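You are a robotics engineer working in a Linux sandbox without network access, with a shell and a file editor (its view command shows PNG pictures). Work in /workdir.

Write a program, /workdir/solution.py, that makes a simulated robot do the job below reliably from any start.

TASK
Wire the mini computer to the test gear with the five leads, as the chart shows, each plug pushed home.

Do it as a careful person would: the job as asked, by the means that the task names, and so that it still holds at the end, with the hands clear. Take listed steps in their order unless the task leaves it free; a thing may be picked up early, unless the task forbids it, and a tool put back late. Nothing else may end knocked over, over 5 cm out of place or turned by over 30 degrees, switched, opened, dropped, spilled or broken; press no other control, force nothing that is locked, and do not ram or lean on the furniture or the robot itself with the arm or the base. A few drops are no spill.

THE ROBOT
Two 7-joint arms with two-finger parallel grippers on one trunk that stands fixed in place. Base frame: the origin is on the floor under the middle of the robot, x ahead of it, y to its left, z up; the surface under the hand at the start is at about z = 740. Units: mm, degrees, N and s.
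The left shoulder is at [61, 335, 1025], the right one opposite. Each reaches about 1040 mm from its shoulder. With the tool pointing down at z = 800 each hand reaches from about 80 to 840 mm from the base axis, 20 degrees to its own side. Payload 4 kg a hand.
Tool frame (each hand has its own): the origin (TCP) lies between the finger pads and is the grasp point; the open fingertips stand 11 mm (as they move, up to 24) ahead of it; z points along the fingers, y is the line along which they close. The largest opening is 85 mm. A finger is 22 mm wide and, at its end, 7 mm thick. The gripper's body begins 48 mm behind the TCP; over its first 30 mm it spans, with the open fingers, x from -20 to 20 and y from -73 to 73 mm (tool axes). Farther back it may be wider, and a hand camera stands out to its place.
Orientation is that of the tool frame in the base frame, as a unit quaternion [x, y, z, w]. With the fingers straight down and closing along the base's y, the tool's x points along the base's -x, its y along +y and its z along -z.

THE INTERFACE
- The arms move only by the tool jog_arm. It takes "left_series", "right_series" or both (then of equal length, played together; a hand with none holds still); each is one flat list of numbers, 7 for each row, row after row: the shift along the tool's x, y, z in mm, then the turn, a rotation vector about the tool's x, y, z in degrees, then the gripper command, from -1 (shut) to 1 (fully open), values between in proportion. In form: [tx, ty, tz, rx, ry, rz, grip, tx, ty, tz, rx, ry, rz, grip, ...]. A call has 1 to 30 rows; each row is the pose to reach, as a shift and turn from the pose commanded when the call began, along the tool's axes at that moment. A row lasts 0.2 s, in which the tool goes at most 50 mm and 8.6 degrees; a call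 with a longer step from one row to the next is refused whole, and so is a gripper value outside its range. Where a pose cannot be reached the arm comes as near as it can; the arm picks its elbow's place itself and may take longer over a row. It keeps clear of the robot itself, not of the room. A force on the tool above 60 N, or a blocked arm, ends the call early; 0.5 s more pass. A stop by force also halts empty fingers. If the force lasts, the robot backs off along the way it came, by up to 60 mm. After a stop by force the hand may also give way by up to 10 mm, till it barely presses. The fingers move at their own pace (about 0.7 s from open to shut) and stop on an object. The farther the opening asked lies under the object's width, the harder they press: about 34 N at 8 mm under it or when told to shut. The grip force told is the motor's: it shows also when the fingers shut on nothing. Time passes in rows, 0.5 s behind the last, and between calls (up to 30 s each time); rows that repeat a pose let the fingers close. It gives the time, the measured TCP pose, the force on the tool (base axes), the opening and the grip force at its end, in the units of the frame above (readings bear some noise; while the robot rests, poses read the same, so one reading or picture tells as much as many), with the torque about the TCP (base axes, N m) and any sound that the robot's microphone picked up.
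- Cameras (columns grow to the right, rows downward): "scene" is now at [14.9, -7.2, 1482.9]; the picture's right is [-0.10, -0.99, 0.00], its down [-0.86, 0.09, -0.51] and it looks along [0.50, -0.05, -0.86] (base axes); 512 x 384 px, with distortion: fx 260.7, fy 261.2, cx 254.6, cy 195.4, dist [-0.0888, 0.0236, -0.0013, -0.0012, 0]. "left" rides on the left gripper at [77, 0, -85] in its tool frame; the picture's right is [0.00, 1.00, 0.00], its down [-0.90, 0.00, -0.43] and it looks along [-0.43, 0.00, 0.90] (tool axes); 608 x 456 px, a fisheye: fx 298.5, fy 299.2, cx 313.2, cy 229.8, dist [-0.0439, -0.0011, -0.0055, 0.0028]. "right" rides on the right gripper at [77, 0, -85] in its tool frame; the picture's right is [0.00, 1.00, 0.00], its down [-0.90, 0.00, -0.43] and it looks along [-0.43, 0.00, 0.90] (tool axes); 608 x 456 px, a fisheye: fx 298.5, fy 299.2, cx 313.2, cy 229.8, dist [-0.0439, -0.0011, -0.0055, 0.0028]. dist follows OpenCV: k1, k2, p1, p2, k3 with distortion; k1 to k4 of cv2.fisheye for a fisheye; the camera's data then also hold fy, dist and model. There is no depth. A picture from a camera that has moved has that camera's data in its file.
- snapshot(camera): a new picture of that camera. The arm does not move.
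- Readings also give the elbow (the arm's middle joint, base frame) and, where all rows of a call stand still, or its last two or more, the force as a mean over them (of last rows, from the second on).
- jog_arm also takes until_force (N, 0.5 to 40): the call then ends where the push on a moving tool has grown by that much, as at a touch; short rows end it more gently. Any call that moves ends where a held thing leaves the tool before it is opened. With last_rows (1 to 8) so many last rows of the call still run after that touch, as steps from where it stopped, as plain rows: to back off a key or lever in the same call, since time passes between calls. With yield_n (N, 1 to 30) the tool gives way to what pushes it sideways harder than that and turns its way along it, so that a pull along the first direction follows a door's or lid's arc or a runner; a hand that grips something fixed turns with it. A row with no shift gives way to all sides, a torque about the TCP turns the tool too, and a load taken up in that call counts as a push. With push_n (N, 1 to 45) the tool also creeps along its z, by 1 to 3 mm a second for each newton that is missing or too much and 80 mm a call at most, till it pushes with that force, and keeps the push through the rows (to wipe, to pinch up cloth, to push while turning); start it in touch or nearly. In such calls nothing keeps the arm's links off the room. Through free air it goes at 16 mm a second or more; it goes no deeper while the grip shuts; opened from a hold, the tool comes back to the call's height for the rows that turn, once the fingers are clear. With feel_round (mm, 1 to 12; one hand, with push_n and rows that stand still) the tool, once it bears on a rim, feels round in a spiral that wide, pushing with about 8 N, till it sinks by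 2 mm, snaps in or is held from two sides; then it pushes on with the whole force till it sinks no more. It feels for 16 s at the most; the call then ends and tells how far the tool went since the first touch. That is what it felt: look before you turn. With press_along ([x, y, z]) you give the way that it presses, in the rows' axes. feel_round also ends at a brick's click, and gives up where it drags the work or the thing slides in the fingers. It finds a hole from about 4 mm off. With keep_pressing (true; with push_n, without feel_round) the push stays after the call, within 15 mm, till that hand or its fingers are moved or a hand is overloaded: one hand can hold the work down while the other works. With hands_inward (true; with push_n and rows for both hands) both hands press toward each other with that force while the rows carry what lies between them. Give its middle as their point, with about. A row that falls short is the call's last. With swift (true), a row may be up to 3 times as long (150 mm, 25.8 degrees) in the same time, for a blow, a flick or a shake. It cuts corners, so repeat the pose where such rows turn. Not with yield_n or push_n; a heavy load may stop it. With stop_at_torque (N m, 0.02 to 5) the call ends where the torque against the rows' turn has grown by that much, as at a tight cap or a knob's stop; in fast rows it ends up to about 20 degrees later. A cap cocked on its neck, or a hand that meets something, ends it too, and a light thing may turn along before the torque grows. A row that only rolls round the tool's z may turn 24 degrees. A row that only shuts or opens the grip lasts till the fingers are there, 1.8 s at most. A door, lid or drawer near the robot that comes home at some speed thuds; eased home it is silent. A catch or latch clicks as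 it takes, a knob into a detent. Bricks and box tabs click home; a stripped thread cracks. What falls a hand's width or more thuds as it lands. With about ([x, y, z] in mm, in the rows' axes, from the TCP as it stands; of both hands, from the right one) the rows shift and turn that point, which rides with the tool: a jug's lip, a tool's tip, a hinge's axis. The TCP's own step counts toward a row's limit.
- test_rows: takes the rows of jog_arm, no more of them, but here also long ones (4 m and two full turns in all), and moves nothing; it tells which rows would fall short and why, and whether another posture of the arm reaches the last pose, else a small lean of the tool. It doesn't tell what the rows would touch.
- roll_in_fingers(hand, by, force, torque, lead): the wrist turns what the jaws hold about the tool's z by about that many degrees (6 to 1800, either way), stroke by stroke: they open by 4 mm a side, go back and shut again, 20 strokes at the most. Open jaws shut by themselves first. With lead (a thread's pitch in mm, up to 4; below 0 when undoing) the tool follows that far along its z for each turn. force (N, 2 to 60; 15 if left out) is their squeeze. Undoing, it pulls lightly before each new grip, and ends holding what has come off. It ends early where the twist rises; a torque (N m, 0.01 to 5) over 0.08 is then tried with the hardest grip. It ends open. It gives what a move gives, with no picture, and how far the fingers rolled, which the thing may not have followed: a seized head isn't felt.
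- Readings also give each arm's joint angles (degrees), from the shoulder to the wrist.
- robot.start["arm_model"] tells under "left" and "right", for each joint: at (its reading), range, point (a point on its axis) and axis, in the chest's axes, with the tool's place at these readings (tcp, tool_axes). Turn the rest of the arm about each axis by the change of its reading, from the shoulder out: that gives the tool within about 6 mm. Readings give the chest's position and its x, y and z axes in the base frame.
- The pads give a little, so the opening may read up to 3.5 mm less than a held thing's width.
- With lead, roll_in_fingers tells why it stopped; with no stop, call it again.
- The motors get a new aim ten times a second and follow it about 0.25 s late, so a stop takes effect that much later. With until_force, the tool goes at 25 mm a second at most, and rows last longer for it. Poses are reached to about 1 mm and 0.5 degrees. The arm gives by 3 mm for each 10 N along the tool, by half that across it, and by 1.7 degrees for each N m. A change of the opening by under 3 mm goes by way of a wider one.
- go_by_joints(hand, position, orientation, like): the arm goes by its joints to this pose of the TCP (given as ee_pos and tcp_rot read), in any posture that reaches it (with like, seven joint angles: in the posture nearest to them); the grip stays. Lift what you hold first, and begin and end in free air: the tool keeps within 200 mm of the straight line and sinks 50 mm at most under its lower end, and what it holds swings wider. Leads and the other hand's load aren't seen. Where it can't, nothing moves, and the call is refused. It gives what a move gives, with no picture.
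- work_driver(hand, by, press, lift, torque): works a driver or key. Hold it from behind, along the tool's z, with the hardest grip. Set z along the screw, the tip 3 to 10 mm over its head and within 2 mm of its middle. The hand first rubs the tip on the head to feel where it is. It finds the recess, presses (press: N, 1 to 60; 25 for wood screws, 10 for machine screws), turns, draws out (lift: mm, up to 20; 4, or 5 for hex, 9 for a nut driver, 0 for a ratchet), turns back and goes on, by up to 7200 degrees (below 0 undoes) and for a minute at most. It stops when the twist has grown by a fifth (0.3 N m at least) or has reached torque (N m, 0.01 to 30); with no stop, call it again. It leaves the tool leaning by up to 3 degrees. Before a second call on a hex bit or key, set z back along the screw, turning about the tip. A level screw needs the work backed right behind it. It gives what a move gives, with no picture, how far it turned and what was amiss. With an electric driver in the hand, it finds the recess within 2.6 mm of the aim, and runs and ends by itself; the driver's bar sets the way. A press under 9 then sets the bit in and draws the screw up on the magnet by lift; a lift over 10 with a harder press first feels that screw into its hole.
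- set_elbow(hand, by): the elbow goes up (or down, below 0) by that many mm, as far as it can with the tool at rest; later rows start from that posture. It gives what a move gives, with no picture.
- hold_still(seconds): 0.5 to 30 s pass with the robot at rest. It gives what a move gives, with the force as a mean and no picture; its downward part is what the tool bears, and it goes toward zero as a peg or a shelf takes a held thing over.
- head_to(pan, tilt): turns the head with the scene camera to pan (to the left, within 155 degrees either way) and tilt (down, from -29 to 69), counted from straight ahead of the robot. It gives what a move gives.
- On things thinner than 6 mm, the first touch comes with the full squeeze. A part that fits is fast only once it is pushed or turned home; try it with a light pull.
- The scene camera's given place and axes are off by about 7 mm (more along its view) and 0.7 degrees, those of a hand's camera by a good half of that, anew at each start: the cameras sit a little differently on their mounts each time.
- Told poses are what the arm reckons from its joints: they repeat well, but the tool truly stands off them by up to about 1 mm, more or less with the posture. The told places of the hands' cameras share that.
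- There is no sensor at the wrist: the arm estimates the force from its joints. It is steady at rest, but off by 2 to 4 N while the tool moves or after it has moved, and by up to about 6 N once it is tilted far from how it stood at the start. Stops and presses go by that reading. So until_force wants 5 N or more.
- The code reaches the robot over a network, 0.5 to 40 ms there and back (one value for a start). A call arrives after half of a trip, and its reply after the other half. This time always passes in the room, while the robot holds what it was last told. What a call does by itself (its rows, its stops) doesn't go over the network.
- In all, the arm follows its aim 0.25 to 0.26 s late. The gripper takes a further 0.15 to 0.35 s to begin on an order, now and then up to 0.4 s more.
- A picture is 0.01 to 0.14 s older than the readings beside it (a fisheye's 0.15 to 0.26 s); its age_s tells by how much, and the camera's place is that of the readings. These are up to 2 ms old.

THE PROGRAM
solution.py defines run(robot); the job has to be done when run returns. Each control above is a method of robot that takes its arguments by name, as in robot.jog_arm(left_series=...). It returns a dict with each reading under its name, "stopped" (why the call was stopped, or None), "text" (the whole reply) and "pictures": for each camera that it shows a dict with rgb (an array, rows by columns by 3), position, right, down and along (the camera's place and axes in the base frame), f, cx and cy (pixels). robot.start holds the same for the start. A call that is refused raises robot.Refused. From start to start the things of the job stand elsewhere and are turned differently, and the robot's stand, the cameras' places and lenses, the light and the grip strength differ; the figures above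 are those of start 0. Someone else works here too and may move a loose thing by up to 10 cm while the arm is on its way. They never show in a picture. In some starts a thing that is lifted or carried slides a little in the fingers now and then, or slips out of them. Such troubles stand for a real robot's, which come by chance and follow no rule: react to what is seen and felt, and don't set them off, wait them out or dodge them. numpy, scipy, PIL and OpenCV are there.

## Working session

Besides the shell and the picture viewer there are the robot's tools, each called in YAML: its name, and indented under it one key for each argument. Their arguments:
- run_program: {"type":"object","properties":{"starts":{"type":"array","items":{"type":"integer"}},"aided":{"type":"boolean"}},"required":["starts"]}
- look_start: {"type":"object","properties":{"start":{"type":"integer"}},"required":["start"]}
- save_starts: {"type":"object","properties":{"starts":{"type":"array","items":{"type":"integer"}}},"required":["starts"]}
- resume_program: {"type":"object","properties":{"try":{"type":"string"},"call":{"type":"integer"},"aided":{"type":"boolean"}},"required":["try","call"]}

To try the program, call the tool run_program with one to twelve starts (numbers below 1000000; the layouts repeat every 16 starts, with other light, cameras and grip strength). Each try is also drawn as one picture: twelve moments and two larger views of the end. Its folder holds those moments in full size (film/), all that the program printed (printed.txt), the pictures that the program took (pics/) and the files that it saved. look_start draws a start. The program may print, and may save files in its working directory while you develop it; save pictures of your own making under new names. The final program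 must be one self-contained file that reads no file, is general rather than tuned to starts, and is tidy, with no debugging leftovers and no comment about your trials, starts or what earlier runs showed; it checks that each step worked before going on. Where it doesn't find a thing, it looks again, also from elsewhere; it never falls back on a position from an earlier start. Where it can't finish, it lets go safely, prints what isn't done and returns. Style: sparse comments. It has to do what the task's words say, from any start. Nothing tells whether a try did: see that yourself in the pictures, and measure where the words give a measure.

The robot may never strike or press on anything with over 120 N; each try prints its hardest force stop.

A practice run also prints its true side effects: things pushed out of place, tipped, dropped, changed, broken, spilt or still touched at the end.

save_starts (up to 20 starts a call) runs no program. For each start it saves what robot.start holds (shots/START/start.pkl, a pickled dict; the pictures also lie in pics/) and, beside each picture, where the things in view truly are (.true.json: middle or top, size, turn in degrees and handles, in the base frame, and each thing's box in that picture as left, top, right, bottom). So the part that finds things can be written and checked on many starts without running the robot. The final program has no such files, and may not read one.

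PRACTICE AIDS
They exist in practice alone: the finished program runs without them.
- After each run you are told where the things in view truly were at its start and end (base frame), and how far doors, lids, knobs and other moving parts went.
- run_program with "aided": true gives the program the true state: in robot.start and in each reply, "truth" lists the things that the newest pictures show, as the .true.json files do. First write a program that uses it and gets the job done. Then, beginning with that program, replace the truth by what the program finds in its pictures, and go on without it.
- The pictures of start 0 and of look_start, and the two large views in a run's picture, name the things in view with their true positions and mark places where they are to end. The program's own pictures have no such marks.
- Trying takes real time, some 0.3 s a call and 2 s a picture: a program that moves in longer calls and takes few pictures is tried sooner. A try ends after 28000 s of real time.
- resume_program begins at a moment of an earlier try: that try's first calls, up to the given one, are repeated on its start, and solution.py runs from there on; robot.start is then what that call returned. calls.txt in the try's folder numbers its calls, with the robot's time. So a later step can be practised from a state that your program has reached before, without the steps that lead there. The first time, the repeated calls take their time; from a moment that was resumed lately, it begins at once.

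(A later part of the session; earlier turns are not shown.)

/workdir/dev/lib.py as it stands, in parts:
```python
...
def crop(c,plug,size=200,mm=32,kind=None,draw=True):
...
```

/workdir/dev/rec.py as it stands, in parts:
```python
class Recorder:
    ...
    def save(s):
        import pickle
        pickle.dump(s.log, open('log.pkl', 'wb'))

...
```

View /workdir/runs/042_start613/film.png

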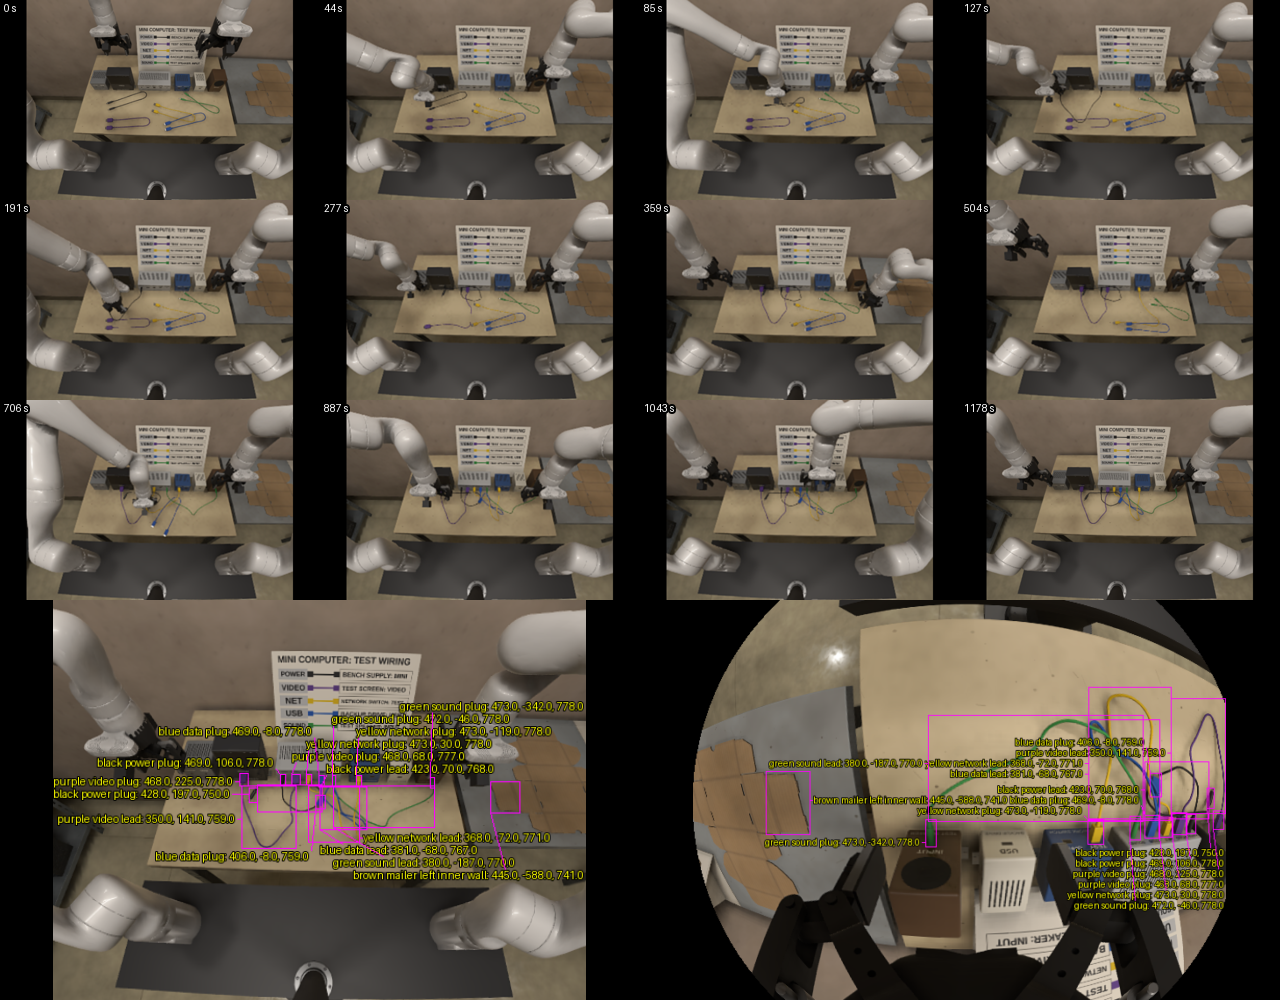

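```bash
cd /workdir && cat runs/042_start613/printed.txt; ls runs/042_start613 runs/042_start613/film; ls runs/042_start613/pics | wc -l; tail -40 runs/042_start613/calls.txt | cut -c1-200; cat dev/p7_job.py
```

```text
Not done, no plug in: bench supply MINI, backup drive USB
runs/042_start613:
calls.txt
film
film.png
pics
printed.txt
solution.py

runs/042_start613/film:
00_0s.png
01_44s.png
02_85s.png
03_127s.png
04_191s.png
05_277s.png
06_359s.png
07_504s.png
08_706s.png
09_887s.png
10_1043s.png
11_1178s.png
382
619 1128.0 s jog_arm
620 1128.7 s jog_arm
621 1130.8 s jog_arm
622 1132.3 s jog_arm
623 1133.7 s jog_arm
624 1134.8 s jog_arm
625 1135.9 s jog_arm
626 1137.4 s jog_arm
627 1138.6 s jog_arm
628 1140.7 s jog_arm
629 1141.4 s jog_arm
630 1142.8 s jog_arm
631 1143.5 s jog_arm
632 1145.6 s jog_arm
633 1147.1 s jog_arm
634 1148.3 s jog_arm
635 1149.4 s jog_arm
636 1150.5 s jog_arm
637 1152.0 s jog_arm
638 1153.2 s jog_arm
639 1155.3 s jog_arm
640 1156.0 s jog_arm
641 1157.9 s jog_arm
642 1158.6 s jog_arm
643 1160.7 s jog_arm
644 1162.2 s jog_arm
645 1163.5 s jog_arm
646 1164.6 s jog_arm
647 1165.8 s jog_arm
648 1167.3 s jog_arm
649 1168.4 s jog_arm
650 1170.5 s jog_arm
651 1171.8 s jog_arm
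652 1171.9 s snapshot
653 1173.9 s jog_arm
654 1173.9 s snapshot
655 1175.8 s jog_arm
656 1175.8 s snapshot
657 1177.9 s jog_arm
658 1177.9 s snapshot


class Job:
    """Each round surveys the table, then puts in one plug or moves a lead to free one."""

    ROUNDS = 110

    def __init__(self, robot):
        self.robot = robot
        self.arms = self.left, self.right = Arm(robot, 'left'), Arm(robot, 'right')
        self.row, self.mishaps, self.missed_pinches, self.stuck = None, [], [], 0
        self.pulls, self.swings = dict.fromkeys(KINDS, 0), dict.fromkeys(KINDS, 0)
        self.random = np.random.default_rng(0)

    def look(self, arm):
        camera = arm.look()
        camera.table = self.row.table
        points = self.row.top_grid(7.0)
        camera.maps = colour_maps(camera, points[8:-4, 4:-4])
        return camera

    def go(self, arm, pose, opening=None, settle=0):
        """Take an empty hand to a pose, over the top of the gear if need be."""
        if not self.make_room(arm, arm.p, pose[0]):
            return False
        here, wide = (arm.p, arm.R), max(arm.opening, opening or 0)
        if clearance(self.row, between([here, pose], arm.turning, 20, 10), wide) > 15 and min(arm.p[2], pose[0][2]) > 815:
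            return arm.travel(pose, opening=opening, settle=settle)
        top = max(940, arm.p[2])
        return arm.travel(raised(here, top)) and arm.travel(raised(pose, max(940, pose[0][2])), pose, opening=opening, settle=settle)

    def make_room(self, arm, *points):
        """Send the other arm aside from where this one will work. False if it is still in the way."""
        other = self.left if arm is self.right else self.right
        need = max(other.sign * p[1] for p in points) + 310
        if other.sign * other.p[1] < need - 10:
            top = max(other.p[2], 960)
            other.travel(raised((other.p, other.R), top), (np.array([390, other.sign * need, top]), tool(0)))
        return other.sign * other.p[1] > need - 40

    def set_posture(self, arm, turning):
        if arm.in_posture(turning):
            return True
        arm.move(raised((arm.p, arm.R), max(arm.p[2], 960)), (np.r_[380, arm.p[1], 1060], tool(0)))
        return arm.take_posture(turning)

    def start(self):
        """Bring the arms aside, find the row of gear, and calibrate the hand cameras."""
        for arm in self.arms:
            arm.turning = arm.sign if arm.q[5] > 0 else -arm.sign
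            arm.move((np.r_[400, arm.p[1], 1110], arm.R), (np.r_[400, 430 * arm.sign, 1100], tool(0)), opening=85)
        for arm in self.arms:
            arm.take_posture(1)
            log('posture', arm.side, arm.q, arm.turning)
        for head in (None, (0, 55), (10, 48), (-15, 60)):
            if head:
                self.robot.head_to(pan=head[0], tilt=head[1])
            self.row = guess_row(Camera(self.robot.snapshot(camera='scene')['pictures']['scene']))
            if self.row and self.calibrate() and self.find_row():
                return True
        return False

    def calibrate(self):
        for arm in self.arms:
            cameras = []
            for x, y, z, yaw in ((-150, 170, 880, 70), (-160, 270, 860, 100), (-170, 220, 840, 60), (-140, 120, 900, 90)):
                if arm.mount is MOUNT and self.go(arm, (self.row.at([x, y * arm.sign, z - TABLE]), tool(yaw * arm.turning)), 85, settle=1):
                    cameras.append(arm.look())
                    arm.mount = (len(cameras) > 1 and fit_mount(cameras)) or MOUNT
            log('mount', arm.side, arm.mount[0], len(cameras))
        return all(arm.mount is not MOUNT for arm in self.arms)

    def view_face(self, y, attempt=0):
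        """A picture of the faces of the gear, at a place along the row."""
        x, side, z, tilt = ((-72, 0, 120, 22), (-80, 25, 100, 25), (-60, -25, 125, 14), (-95, 0, 95, 30))[attempt % 4]
        pose = self.row.at([x, y + side, z]), tool(self.row.yaw, tilt)
        arms = [arm for arm in self.arms if arm.reaches([pose])] or self.arms
        arm = min(arms, key=lambda arm: np.linalg.norm(arm.shoulder - pose[0]))
        self.go(arm, pose, 85, settle=1)
        return self.look(arm)

    def find_row(self):
        return any(self.row.find_computer(self.view_face(0, attempt)) for attempt in range(4))

    def find_sockets(self):
        """Find the sockets that aren't known yet, and look again at one that was missed twice."""
        for socket in sorted(self.row.sockets, key=lambda s: (s.places[0] < 0, abs(s.places[0]))):
            for attempt, least in enumerate((0.5, 0.45, 0.38, 0.33)):
                if socket.p is None or socket.misses > 1:
                    self.row.find_socket(socket, self.view_face(np.mean(socket.places), attempt + socket.misses), least)
                    socket.misses = 0

    def survey(self):
        """Look over the table, from other places each time that nothing could be done."""
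        x, aside, z = ((-105, 0, 220), (-160, 45, 195), (-65, -45, 235))[self.stuck % 3]
        cameras = []
        for arm in sorted(self.arms, key=lambda arm: arm.sign * self.row.local(arm.p)[1]):
            for y in (110, 330):
                self.go(arm, (self.row.at([x, y * arm.sign + aside, z]), tool(self.row.yaw)), 85, settle=1)
                cameras.append(self.look(arm))
        view = Survey(self.row, cameras)
        log('sockets', [None if s.p is None else s.p[:2].round(1).tolist() for s in self.row.sockets])
        log('survey t', self.left.reply['time_s'], ' '.join('%s(%.0f %.0f %.0f %.2f %s)' % (p.kind.name, *p.p[:2], p.yaw, p.score, p.room.entries[:1]) for p in view.plugs()))
        log(' seated', ' '.join('%s(%.1f %.1f %.2f)' % (s.kind.name, *(p.p - seated_plug(self.row, s).p)[:2], p.score) for s, p in view.seated.items()))
        return view

    def open_sockets(self, kind):
        return [s for s in self.row.sockets if s.kind is kind and not s.plugged and s.p is not None]

    def arms_near(self, point):
        return sorted(self.arms, key=lambda arm: np.linalg.norm(arm.shoulder - point))

    def way_for(self, plug, socket, entries, arms=None):
        entries = entries or [(3.0, 0)] * (self.stuck > 1)
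        ways = (Way(self.row, arm, plug, socket, lean, gap, entry) for arm in arms or self.arms_near((plug.p + socket.p) / 2)
                for lean in Way.LEANS for gap, entry in entries)
        return next((way for way in ways if way.possible()), None)

    def troubles(self, plug):
        return sum(kind is plug.kind and np.linalg.norm(p - plug.p) < 12 for kind, p in self.mishaps)

    def takeable(self, plug):
        return any(self.way_for(plug, socket, [(4.5, 0)]) for socket in self.open_sockets(plug.kind))

    def safe_first(self, plug, twin):
        """Whether the twin can still be taken once this plug is in; it about keeps its distance from the gear."""
        x, twin_x = self.row.local(plug.p)[0], self.row.local(twin.p)[0]
        return twin_x < -100 or (twin_x < min(-58, x + 10) and self.takeable(twin))

    def ready_way(self, view, kind, choosy):
        """The best way to put in one of a lead's plugs as they lie; None if none is free enough."""
        options, sockets, plugs = [], self.open_sockets(kind), view.loose[kind]
        if choosy and len(plugs) != sum(s.kind is kind and not s.plugged for s in self.row.sockets):
            return None
        straight = paired(self.row, plugs, sockets)
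        for plug, socket in product(plugs, sockets):
            crossed = view.crossings(plug, socket)
            cost = 30 * self.troubles(plug) - 20 * plug.score + 45 * len(crossed)
            if len(plugs) == len(sockets) == 2:
                twin = plugs[plugs[0] is plug]
                crossed_next = view.crossings(twin, sockets[sockets[0] is socket])
                # Carrying both ends over the same loop winds the lead round it, and the network lead is too stiff to twist.
                twisted = (plug, socket) not in straight
                if choosy and (crossed & crossed_next or (twisted and kind is NET) or not self.safe_first(plug, twin)):
                    continue
                cost += 20 * len(crossed_next) + 35 * twisted + 25 * (self.row.local(twin.p)[0] > self.row.local(plug.p)[0])
            way = self.way_for(plug, socket, plug.room.entries) if self.troubles(plug) < 2 else None
            if way:
                options.append((cost + 0.5 * abs(way.entry), way))
        log(' ways', [(round(c), w.socket.name, w.plug.p[:2].round().tolist()) for c, w in options])
        return min(options, key=lambda o: o[0])[1] if options else None

    def lead_order(self, view):
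        """A half-done lead first, then the order in which finished leads lie least in the way of the others."""
        kinds = [kind for kind in KINDS if self.open_sockets(kind)]
        harm = {}
        for first, later in permutations(kinds, 2):
            pairs = paired(self.row, view.loose[later], self.open_sockets(later))
            harm[first, later] = sum(hindrance(self.row, first, *pair) for pair in pairs)
            harm[first, later] += 2.5 * np.clip(sum(on_top(view, a, b) for a, b in product(view.loose[later], view.loose[first])), 0, 1)
        order = min(permutations(kinds), key=lambda order: sum(harm[pair] for pair in combinations(order, 2)))
        log(' order', [k.name for k in order], sum(harm[pair] for pair in combinations(order, 2)))

        def rank(kind):
            begun = any(s.plugged for s in self.row.sockets if s.kind is kind)
            return (sum(k is kind for k, _ in self.mishaps) + self.pulls[kind]) // 8, not begun
        return sorted(order, key=rank)

    def look_closely(self, way, view):
        """The plug as pictures from over it and from beside it show it; None if it is no longer there."""
        arm, plug, cameras = way.arm, way.plug, []
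        p, R = raised(way.grasp, TABLE + 80)
        sides = sorted(((p + side * R[:, 1] * [1, 1, 0], R) for side in (-75, 75)), key=lambda pose: self.row.local(pose[0])[0])
        sides = [pose for pose in sides if arm.reaches([pose]) and clearance(self.row, [pose], way.opening) > 10]
        for pose in sides[:1] + [(p, R)]:
            if not self.go(arm, pose, way.opening, settle=2):
                return None
            cameras.insert(0, self.look(arm))
        near = self.row.at(grid(self.row.local(plug.p) * [1, 1, 0] + [45, 45, 0], [-1, 0, 0], [0, -1, 0], 90, 90, Survey.STEP))
        found = [p for camera in cameras for p in find_plugs(plug.kind, [camera], near) if np.linalg.norm(p.p - plug.p) < 22]
        if not found:
            log(' gone', truth(arm, plug.kind))
            return None
        plug = with_slope(found[0], cameras) if sides else found[0]
        plug.room = Room(self.row, (cameras + view.nearest(plug))[:2], plug)
        log(' close', plug.p, plug.yaw, plug.pitch, plug.score, plug.room.entries[:2], len(plug.room.crossed), truth(arm, plug.kind, plug.p))
        return plug

    def pick(self, way, view):
        """Take the plug from the table. Gives the way as it turned out, or None."""
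        arm, kind = way.arm, way.plug.kind
        if not (self.set_posture(arm, way.turning) and self.make_room(arm, way.grasp[0], way.socket.p)):
            return None
        for _ in range(2):
            before, plug = way.plug, self.look_closely(way, view)
            way = plug and self.way_for(plug, way.socket, plug.room.entries, [arm])
            if way is None or abs(wrap(plug.yaw - before.yaw)) > 60:
                return None
            if distance(plug.p, before.p) < 8 and abs(wrap(plug.yaw - before.yaw)) < 15:
                break
        if not self.lower(arm, way.landing, way.opening):
            return None
        if way.entry or kind.round:
            arm.move(way.grasp, step=5, settle=1)
        way.hold(plug, arm.p, arm.R)
        for _ in range(2):
            arm.set_opening(0)
            arm.stay()
            log(' shut', way.lean, way.entry, arm.width - kind.width, way.held_p)
            if not kind.round and abs(arm.width - 0.08 * abs(way.lean[1]) - kind.height) < 0.9:
                self.tip_over(way)
                break
            if abs(arm.width - kind.width) > 1.2:
                break
            slid, burdened = self.in_hand(way)
            if burdened:
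                break
            if -4 < slid < 7:
                return way
            way.grasp = way.along(slid)
            if clearance(self.row, [way.grasp], way.opening) < 2:
                break
            arm.set_opening(way.opening)
            arm.move(way.grasp, step=4, settle=1)
        self.let_go(arm, way.opening)
        return None

    def tip_over(self, way):
        """Roll a plug that lay on its narrow side so far that it settles flat, and let it go."""
        arm, start = way.arm, raised(way.grasp, way.grasp[0][2] + 45)
        for roll in self.random.permutation([-62, 62]):
            R = tool(way.plug.yaw, way.lean[0], roll)
            p = way.plug.p - R @ way.held_p
            end = raised((p, R), TABLE + 4 - (hand_shape(way.opening) @ R[2]).min())
            steps = between([start, raised(end, end[0][2] + 15), end], arm.turning, 20, 7)
            log(' tip?', roll, arm.reaches(steps), clearance(self.row, steps, way.opening), self.row.local(p - 320 * R[:, 2])[0], end[0][2] + (R @ way.held_p)[2] - TABLE)
            if arm.reaches(steps) and clearance(self.row, steps, way.opening) > 8 and self.row.local(p - 320 * R[:, 2])[0] < -50:
                arm.move(start, *steps, settle=1)
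                log(' tipped', arm.q, arm.width, notes(arm))
                arm.set_opening(way.opening)
                arm.stay()
                arm.move(raised((arm.p, arm.R), arm.p[2] + 40), raised(start, start[0][2] + 30))
                return

    def lower(self, arm, pose, opening):
        """Bring open fingers down to the table. False if they land on something."""
        above = pose[0] - 16 * pose[1][:, 2], pose[1]
        arm.move(raised(above, max(arm.p[2], above[0][2])), opening=opening)
< truncated lines 313-317 >
...   arm.move(pose, step=6, settle=2)
            if np.abs(arm.p - pose[0]).max() > 0.8 and arm.force[2] - rest[2] < 3:
                arm.move(pose, settle=2)
        if arm.p[2] - pose[0][2] > 2.0:
            log(' landed on something', clear, arm.p - pose[0], arm.force - rest)
            arm.shift(50 * UP)
            return False
        return True

    def let_go(self, arm, opening):
        """Open the fingers and rise well clear, since a springy loop follows them up."""
        arm.set_opening(opening)
        arm.stay()
        arm.shift(max(950 - arm.p[2], 0) * UP)

    def in_hand(self, way):
        """How far the held plug sits ahead of its place in the fingers, and whether another cable lies on it."""
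        camera = self.look(way.arm)
        expected = way.held(*camera.hand)
        fits = [expected.moved([x, 0, 0, 0, 0, 0]).fit([camera], (3, 0.5, 0.3, 1, 1, 1), (3.0, 1.5)) for x in (0, -6, 6, -12, 12)]
        seen = max(fits, key=lambda plug: plug.score + 0.08 * (plug is fits[0]))
        log(' held', (seen.p - expected.p) @ expected.R, seen.score, burden(camera, seen, KINDS[1:]), 'w', way.arm.width, truth(way.arm, way.plug.kind, expected.p, expected))
        return (seen.p - expected.p) @ expected.R[:, 0] * (seen.score > 0.35), burden(camera, seen, KINDS[1:]) > 0.3

    def push(self, way, force, pitch=0, **options):
        """Push the held plug toward its socket, turning its nose up by pitch. True if it is heard to snap in."""
        arm = way.arm
        pivot = arm.R.T @ (way.socket.p - arm.p) if pitch else way.held_p + way.held_R @ way.plug.kind.tip
        steps = [(np.zeros(3), -pitch * min(k / 2, 1) * arm.R.T @ self.row.R[:, 1]) for k in range(1, 5 if pitch else 4)]
        arm.jog(steps, push_n=force, press_along=(arm.R.T @ self.row.R[:, 0]).tolist(), about=pivot.tolist(), **options)
        log(' push', force, pitch, arm.p - way.facing(0)[0], arm.force, notes(arm))
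        return arm.heard('snap', 'click')

    def ease_in(self, way):
        """Rock a plug that sticks askew in its socket till it slides home."""
        arm = way.arm
        for pitch in (0, 6, 6, -9, -9, -5):
            swing = turn(-pitch * self.row.R[:, 1])
            after = way.socket.p + swing @ (arm.p - way.socket.p) + 4 * self.row.R[:, 0], swing @ arm.R
            if not arm.holds(way.plug.kind) or (pitch and clearance(self.row, [after], arm.width) < 1.5):
                return False
            if self.push(way, 16 if pitch else 22, pitch):
                return True
        return False

    def wedged(self, way):
        """Let go of a plug that has snapped in. If it stands out askew, as on a caught cable, draw it out again."""
        arm, socket, kind = way.arm, way.socket, way.plug.kind
        self.push(way, 18)
        arm.set_opening(kind.width + 8)
        arm.stay()
        home = seated_plug(self.row, socket)
        seen = home.fit([self.look(arm)], (4, 3, 0.3, 0.5, 0.5, 6))
        gap, skew = (home.p - seen.p) @ self.row.R[:, 0], abs(wrap(seen.yaw - home.yaw))
        log(' gap', socket.name, gap, wrap(seen.yaw - home.yaw), seen.score, truth(arm, kind, home.p))
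        if gap + 0.4 * skew < 3.0 or seen.score < 0.45 or socket.doubts > 1:
            return False
        socket.doubts, pops = socket.doubts + 1, arm.pops
        arm.set_opening(0)
        arm.stay()
        arm.shift(-(kind.nose + 16) * self.row.R[:, 0], step=5)
        log(' WEDGED', arm.width, notes(arm))
        arm.pops = pops
        return True

    def press_in(self, way):
        """Feel for the socket and push the plug till it snaps in."""
        arm, kind = way.arm, way.plug.kind
        if way.socket.doubts:
            # Coming down along the face combs a cable out of the way.
            arm.move(way.facing(55), way.facing(55, 50), way.facing(4, 50), step=14, until_force=12)
            arm.move(way.facing(4, -10), step=8, until_force=12)
        for rise in (0, 3.5, -3.5):
            pose = way.facing(4, rise)
            arm.move(pose, step=10, settle=2)
            if np.abs(arm.p - pose[0]).max() > 0.7:
                arm.move(pose, settle=2)
            if self.push(way, 14, feel_round=4):
                return True
            if (arm.p - way.facing(0)[0]) @ self.row.R[:, 0] > 0.45 * kind.nose and self.ease_in(way):
                return True
            arm.move(way.facing(10), step=5)
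            if not arm.holds(kind):
                break
        return False

    def plug_in(self, way, view):
        """Take a plug to its socket and push it home, or else lay it down again."""
        kind, lay = way.plug.kind, way.plug.p
        log('PLUG', way.socket.name, way.arm.side, way.plug.p.round(), round(way.plug.yaw))
        guard = self.guard(view, way.plug.strand, 8 + 4 * self.troubles(way.plug))
        way = self.pick(way, view)
        if way is None:
            self.mishaps.append((kind, lay))
            return
        arm, start = way.arm, way.grasp
        back = way.plug.room.way_out(way.entry)
        for pose in (way.along(-back), way.along(-0.7 * back)):
            if back and clearance(self.row, [pose], kind.width) > 3 and way.carry(pose):
                log(' back', back, np.linalg.norm(pose[0] - start[0]))
                start = pose
                arm.move(start, step=10)
                break
        path = way.carry(start) or way.carry(way.grasp) or []
        carried = path and arm.move(*path, way.facing(18), step=24, angle=6, settle=1, **guard)
        log(' carried', carried, guard, arm.force, notes(arm))
        if carried and arm.holds(kind):
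            slid, _ = self.in_hand(way)
            if abs(slid) > 4:
                way.held_p = way.held_p + slid * way.held_R[:, 0]
            if way.fits_socket(0.8) and self.press_in(way) and not self.wedged(way):
                way.socket.plugged = True
                arm.shift(50 * UP)
                return
            way.socket.misses += 1
        log(' FAILED')
        self.mishaps.append((kind, lay))
        if path and arm.holds(kind):
            steps = between([start, *path], arm.turning, 24, 6)
            reached = np.argmin([np.linalg.norm(p - arm.p) + np.linalg.norm(turn_between(R, arm.R)) for p, R in steps])
            arm.move(*steps[:reached][::-1], raised(start, start[0][2] + 20))
            arm.move(raised(start, start[0][2] + 2), step=5, until_force=8)
        self.let_go(arm, way.opening)

    def guard(self, view, points, force):
        """Options that end a move at a slight tug, where these points are close to a finished lead."""
        close = any(view.done(kind) and view.touches(kind, points, 15) for kind in KINDS)
        return {'until_force': min(force, 20)} if close else {}

    def check_by_touch(self, socket):
        """Grip the plug that should be in a socket and push it home again. True if it had come loose."""
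        kind = socket.kind
        plug = lying(kind, socket.p, self.row.yaw)
        ways = (Way(self.row, arm, plug, socket, lean, 4.5) for arm in self.arms_near(socket.p) for lean in Way.LEANS)
        way = next((way for way in ways if way.fits_socket()), None)
        if way is None:
            return False
        arm, pose = way.arm, way.facing(3 - kind.nose)
        if not (self.go(arm, raised(pose, pose[0][2] + 50), way.opening) and self.lower(arm, pose, way.opening)):
            return False
        arm.set_opening(0)
        arm.stay()
        socket.plugged = arm.holds(kind)
        log('TOUCH', socket.name, arm.width, socket.plugged)
        loose = not socket.plugged or self.push(way, 18)
        self.let_go(arm, way.opening)
        return loose

    def recheck(self, view):
        """Feel for plugs that don't show in their sockets, and for any that was heard to pop out. True if any was felt for."""
        pops, felt = self.left.pops + self.right.pops, False
        self.left.pops = self.right.pops = 0
        for socket, plug in sorted(view.seated.items(), key=lambda item: item[1].score):
            doubtful = plug.score < 0.35 or (plug.p - seated_plug(self.row, socket).p) @ self.row.R[:, 0] < -5
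            if pops > 0 or (doubtful and socket.checks < 2 and self.stuck % 3 == 0):
                pops -= self.check_by_touch(socket)
                socket.checks += 1
                felt = True
        return felt

    def press_all_home(self):
        """A tug on its cable can draw a plug partly out without a sound, so each one gets a last push."""
        for socket in sorted((s for s in self.row.sockets if s.plugged), key=lambda s: s.p[1]):
            self.check_by_touch(socket)

    def first_workable(self, view, kind, options):
        """The best of these pulls that an arm can do, as the arguments of pull; None if there is none."""
        plugs = view.loose[kind]
        noise = self.random.normal(0, 0.5 + 2 * self.pulls[kind], len(options))
        for k in np.argsort([-pull.worth for pull in options] - noise):
            pull = options[k]
            spot, after = pull.places[0][0], sorted(pull.plugs, key=lambda plug: -self.row.local(plug.p)[0])
            twin = max(plugs, key=lambda plug: distance(plug.strand, spot), default=None)
            if len(after) == 1 and len(plugs) == 2 and not self.safe_first(after[0], twin):
                continue
            if pull.worth < -60 or (after and (self.row.local(after[0].p)[0] > -48 or not self.takeable(after[0]))):
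                continue
            if any(missed is kind and distance(p, spot) < 15 for missed, p in self.missed_pinches):
                continue
            for arm in self.arms_near(spot):
                plan = pull.poses(self.row, arm)
                if plan:
                    log('PULL', kind.name, arm.side, 'SWING' * view.done(kind), pull.worth, pull.lift, spot[:2].round(), pull.places[-1][0][:2].round(), [(p.p[:2].round(), round(p.yaw)) for p in after])
                    anchored = any(s.plugged for s in self.row.sockets if s.kind is kind)
                    guard = {'until_force': 8} if anchored else self.guard(view, np.array([p for p, _ in pull.places]), 8)
                    return (arm, kind, spot, *plan, guard)
        return None

    def freeing_pull(self, view, kind):
        """A pull that brings a plug of this lead into the open."""
        plugs, options = view.loose[kind], drags(view, kind)
        for plug in plugs:
            options += pulls(view, plug, next((twin for twin in plugs if twin is not plug), None))
        return self.first_workable(view, kind, options)

    def uncovering_pull(self, view, kind):
        """A pull that takes a finished lead off a plug of this one."""
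        for cover in KINDS:
            if view.done(cover) and self.swings[cover] < 2 and (self.stuck or not view.laden(cover)) and any(
                    view.encloses(cover, plug.p) or view.touches(cover, course(plug)[:12], 8) for plug in view.loose[kind]):
                plan = self.first_workable(view, cover, swings(view, cover, kind))
                if plan:
                    self.swings[cover] += 1
                    return plan
        return None

    def over_cable(self, arm, kind, spot, grasp):
        """The pinch, moved sideways onto the cable; one that rides on another lies elsewhere than it seemed. None if it isn't there."""
        axes = frame(angles(grasp[1])[0])
        for _ in range(3):
            if not self.go(arm, raised(grasp, grasp[0][2] + 58), 14, settle=2):
                break
            aside = cable_offset(self.look(arm), kind, spot, axes)
            log(' cable', aside)
            if aside is None:
                break
            spot, grasp = spot + aside * axes[:, 1], (grasp[0] + aside * axes[:, 1], grasp[1])
            if clearance(self.row, [grasp], 14) < 1.5:
                break
            if abs(aside) < 5:
                return grasp
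        return None

    def pull(self, arm, kind, spot, turning, poses, guard):
        self.pulls[kind] += 1
        self.missed_pinches.append((kind, spot))
        ready = self.make_room(arm, spot, poses[-1][0]) and self.set_posture(arm, turning)
        grasp = ready and self.over_cable(arm, kind, spot, poses[0])
        if grasp and self.lower(arm, grasp, 14):
            arm.shift(-full_depth(arm.R) * UP, opening=0, settle=1)
            arm.stay()
            log(' pinched', arm.width, arm.force)
            if 0.8 < arm.width < 7.5:
                self.missed_pinches.pop()
                ok = arm.move(*poses[1:], step=14, angle=5, **guard)
                log(' drawn', ok, guard, arm.width, arm.force, notes(arm))
            self.let_go(arm, 18)

    def next_step(self, view):
        """Put in one plug, or move a lead so that one can be taken. False if neither can be done."""
        for kind in self.lead_order(view):
            way = self.ready_way(view, kind, choosy=self.pulls[kind] < 5)
            plain = way and len(view.loose[kind]) == 1 and not view.crossings(way.plug, way.socket)
            plan = (None if plain else self.uncovering_pull(view, kind)) or (None if way else self.freeing_pull(view, kind))
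            if plan:
                self.pull(*plan)
                return True
            way = way or self.ready_way(view, kind, choosy=False)
            if way:
                self.plug_in(way, view)
                return True
        return False

    def work(self):
        pressed = False
        for _ in range(self.ROUNDS):
            self.find_sockets()
            view = self.survey()
            if self.recheck(view):
                continue
            done = sum(s.plugged for s in self.row.sockets)
            finished = done == len(self.row.sockets) or self.stuck > 5
            if finished and pressed:
                return
            pressed = finished
            if finished:
                self.press_all_home()
            elif not self.next_step(view):
                log('STUCK')
                self.stuck += 1
                self.mishaps, self.missed_pinches, self.swings = [], [], dict.fromkeys(KINDS, 0)
            elif sum(s.plugged for s in self.row.sockets) > done:
                self.stuck = 0

    def leave(self):
        """Let go of anything that is held, close over the table, and raise both hands."""
        for arm in self.arms:
            if arm.opening == 0 and arm.width > 0.8:
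                arm.shift((TABLE + 28 - arm.p[2]) * UP, until_force=8)
                arm.set_opening(arm.width + 10)
            if arm.p[2] < 940:
                arm.move(raised((arm.p, arm.R), 960))


def main(robot):
    job = Job(robot)
    try:
        if job.start():
            job.work()
    except robot.Refused as refusal:
        print('Stopped, as a move was refused:', refusal)
    job.leave()
    missing = [s.name for s in (job.row.sockets if job.row else chart()) if not s.plugged]
    print('Not done, no plug in: ' + ', '.join(missing) if missing else 'All ten plugs are home.')
```

```bash
cd /workdir && cat dev/tv2.py; python3 - <<'E'
from PIL import Image
import glob
fs=sorted(glob.glob('runs/042_start613/film/*.png'))
ims=[Image.open(f).convert('RGB') for f in fs]
print(ims[0].size)
W,H=ims[0].size
c=[im.crop((int(W*.17),int(H*.28),int(W*.83),int(H*.72))).resize((int(W*.66*1.55),int(H*.44*1.55)),Image.LANCZOS) for im in ims]
w,h=c[0].size
o=Image.new('RGB',(w*3,h*4))
for i,im in enumerate(c): o.paste(im,((i%3)*w,(i//3)*h))
o.save('view/f613.png'); print(o.size)
E
ls runs/042_start613/pics | head -20; awk '{print $4}' runs/042_start613/calls.txt | sort | uniq -c
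```

```text
# top views from a run without log: tv2.py DIR x0 y0 rounds [y from,y to]
from lib import *
d=glob.glob('/workdir/runs/'+sys.argv[1])[0];row=Row(float(sys.argv[2]),float(sys.argv[3]))
fs=sorted(glob.glob(d+'/pics/*_left.png')+glob.glob(d+'/pics/*_right.png'),key=lambda f:int(f.split('/')[-1].split('_')[0]))
fs=[f for f in fs if not f.split('/')[-1].startswith('000') and json.load(open(f[:-4]+'.json'))['position'][2]>1005]
ims=[]
a,b=(int(sys.argv[5]),int(sys.argv[6])) if len(sys.argv)>5 else (450,-465)
for k in map(int,sys.argv[4].split(',')):
    cams=[handcam(f,np.zeros(6)) for f in fs[4*k:4*k+4]]
    g=row.at(grid([10,a,2],[-1,0,0],[0,-1,0],290,a-b,1.25))
    far=np.array([np.linalg.norm(g-c.pos,axis=-1)+1000*~c.shows(g) for c in cams])
    im=np.take_along_axis(np.array([c.sample(g) for c in cams]),far.argmin(0)[None,...,None],0)[0][...,::-1].copy()
    cv2.putText(im,'%d'%k,(2,34),0,.6,(0,0,255),2);ims.append(im)
mont(ims,max(1,1500//ims[0].shape[1]),'/workdir/view/a.png')
(640, 400)
(1962, 1088)
000_left.json
000_left.png
000_right.json
000_right.png
000_scene.json
000_scene.png
009_scene.json
009_scene.png
011_left.json
011_left.png
013_left.json
013_left.png
016_right.json
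016_right.png
018_right.json
018_right.png
022_left.json
022_left.png
025_left.json
025_left.png
      4 go_by_joints
    466 jog_arm
    188 snapshot
```

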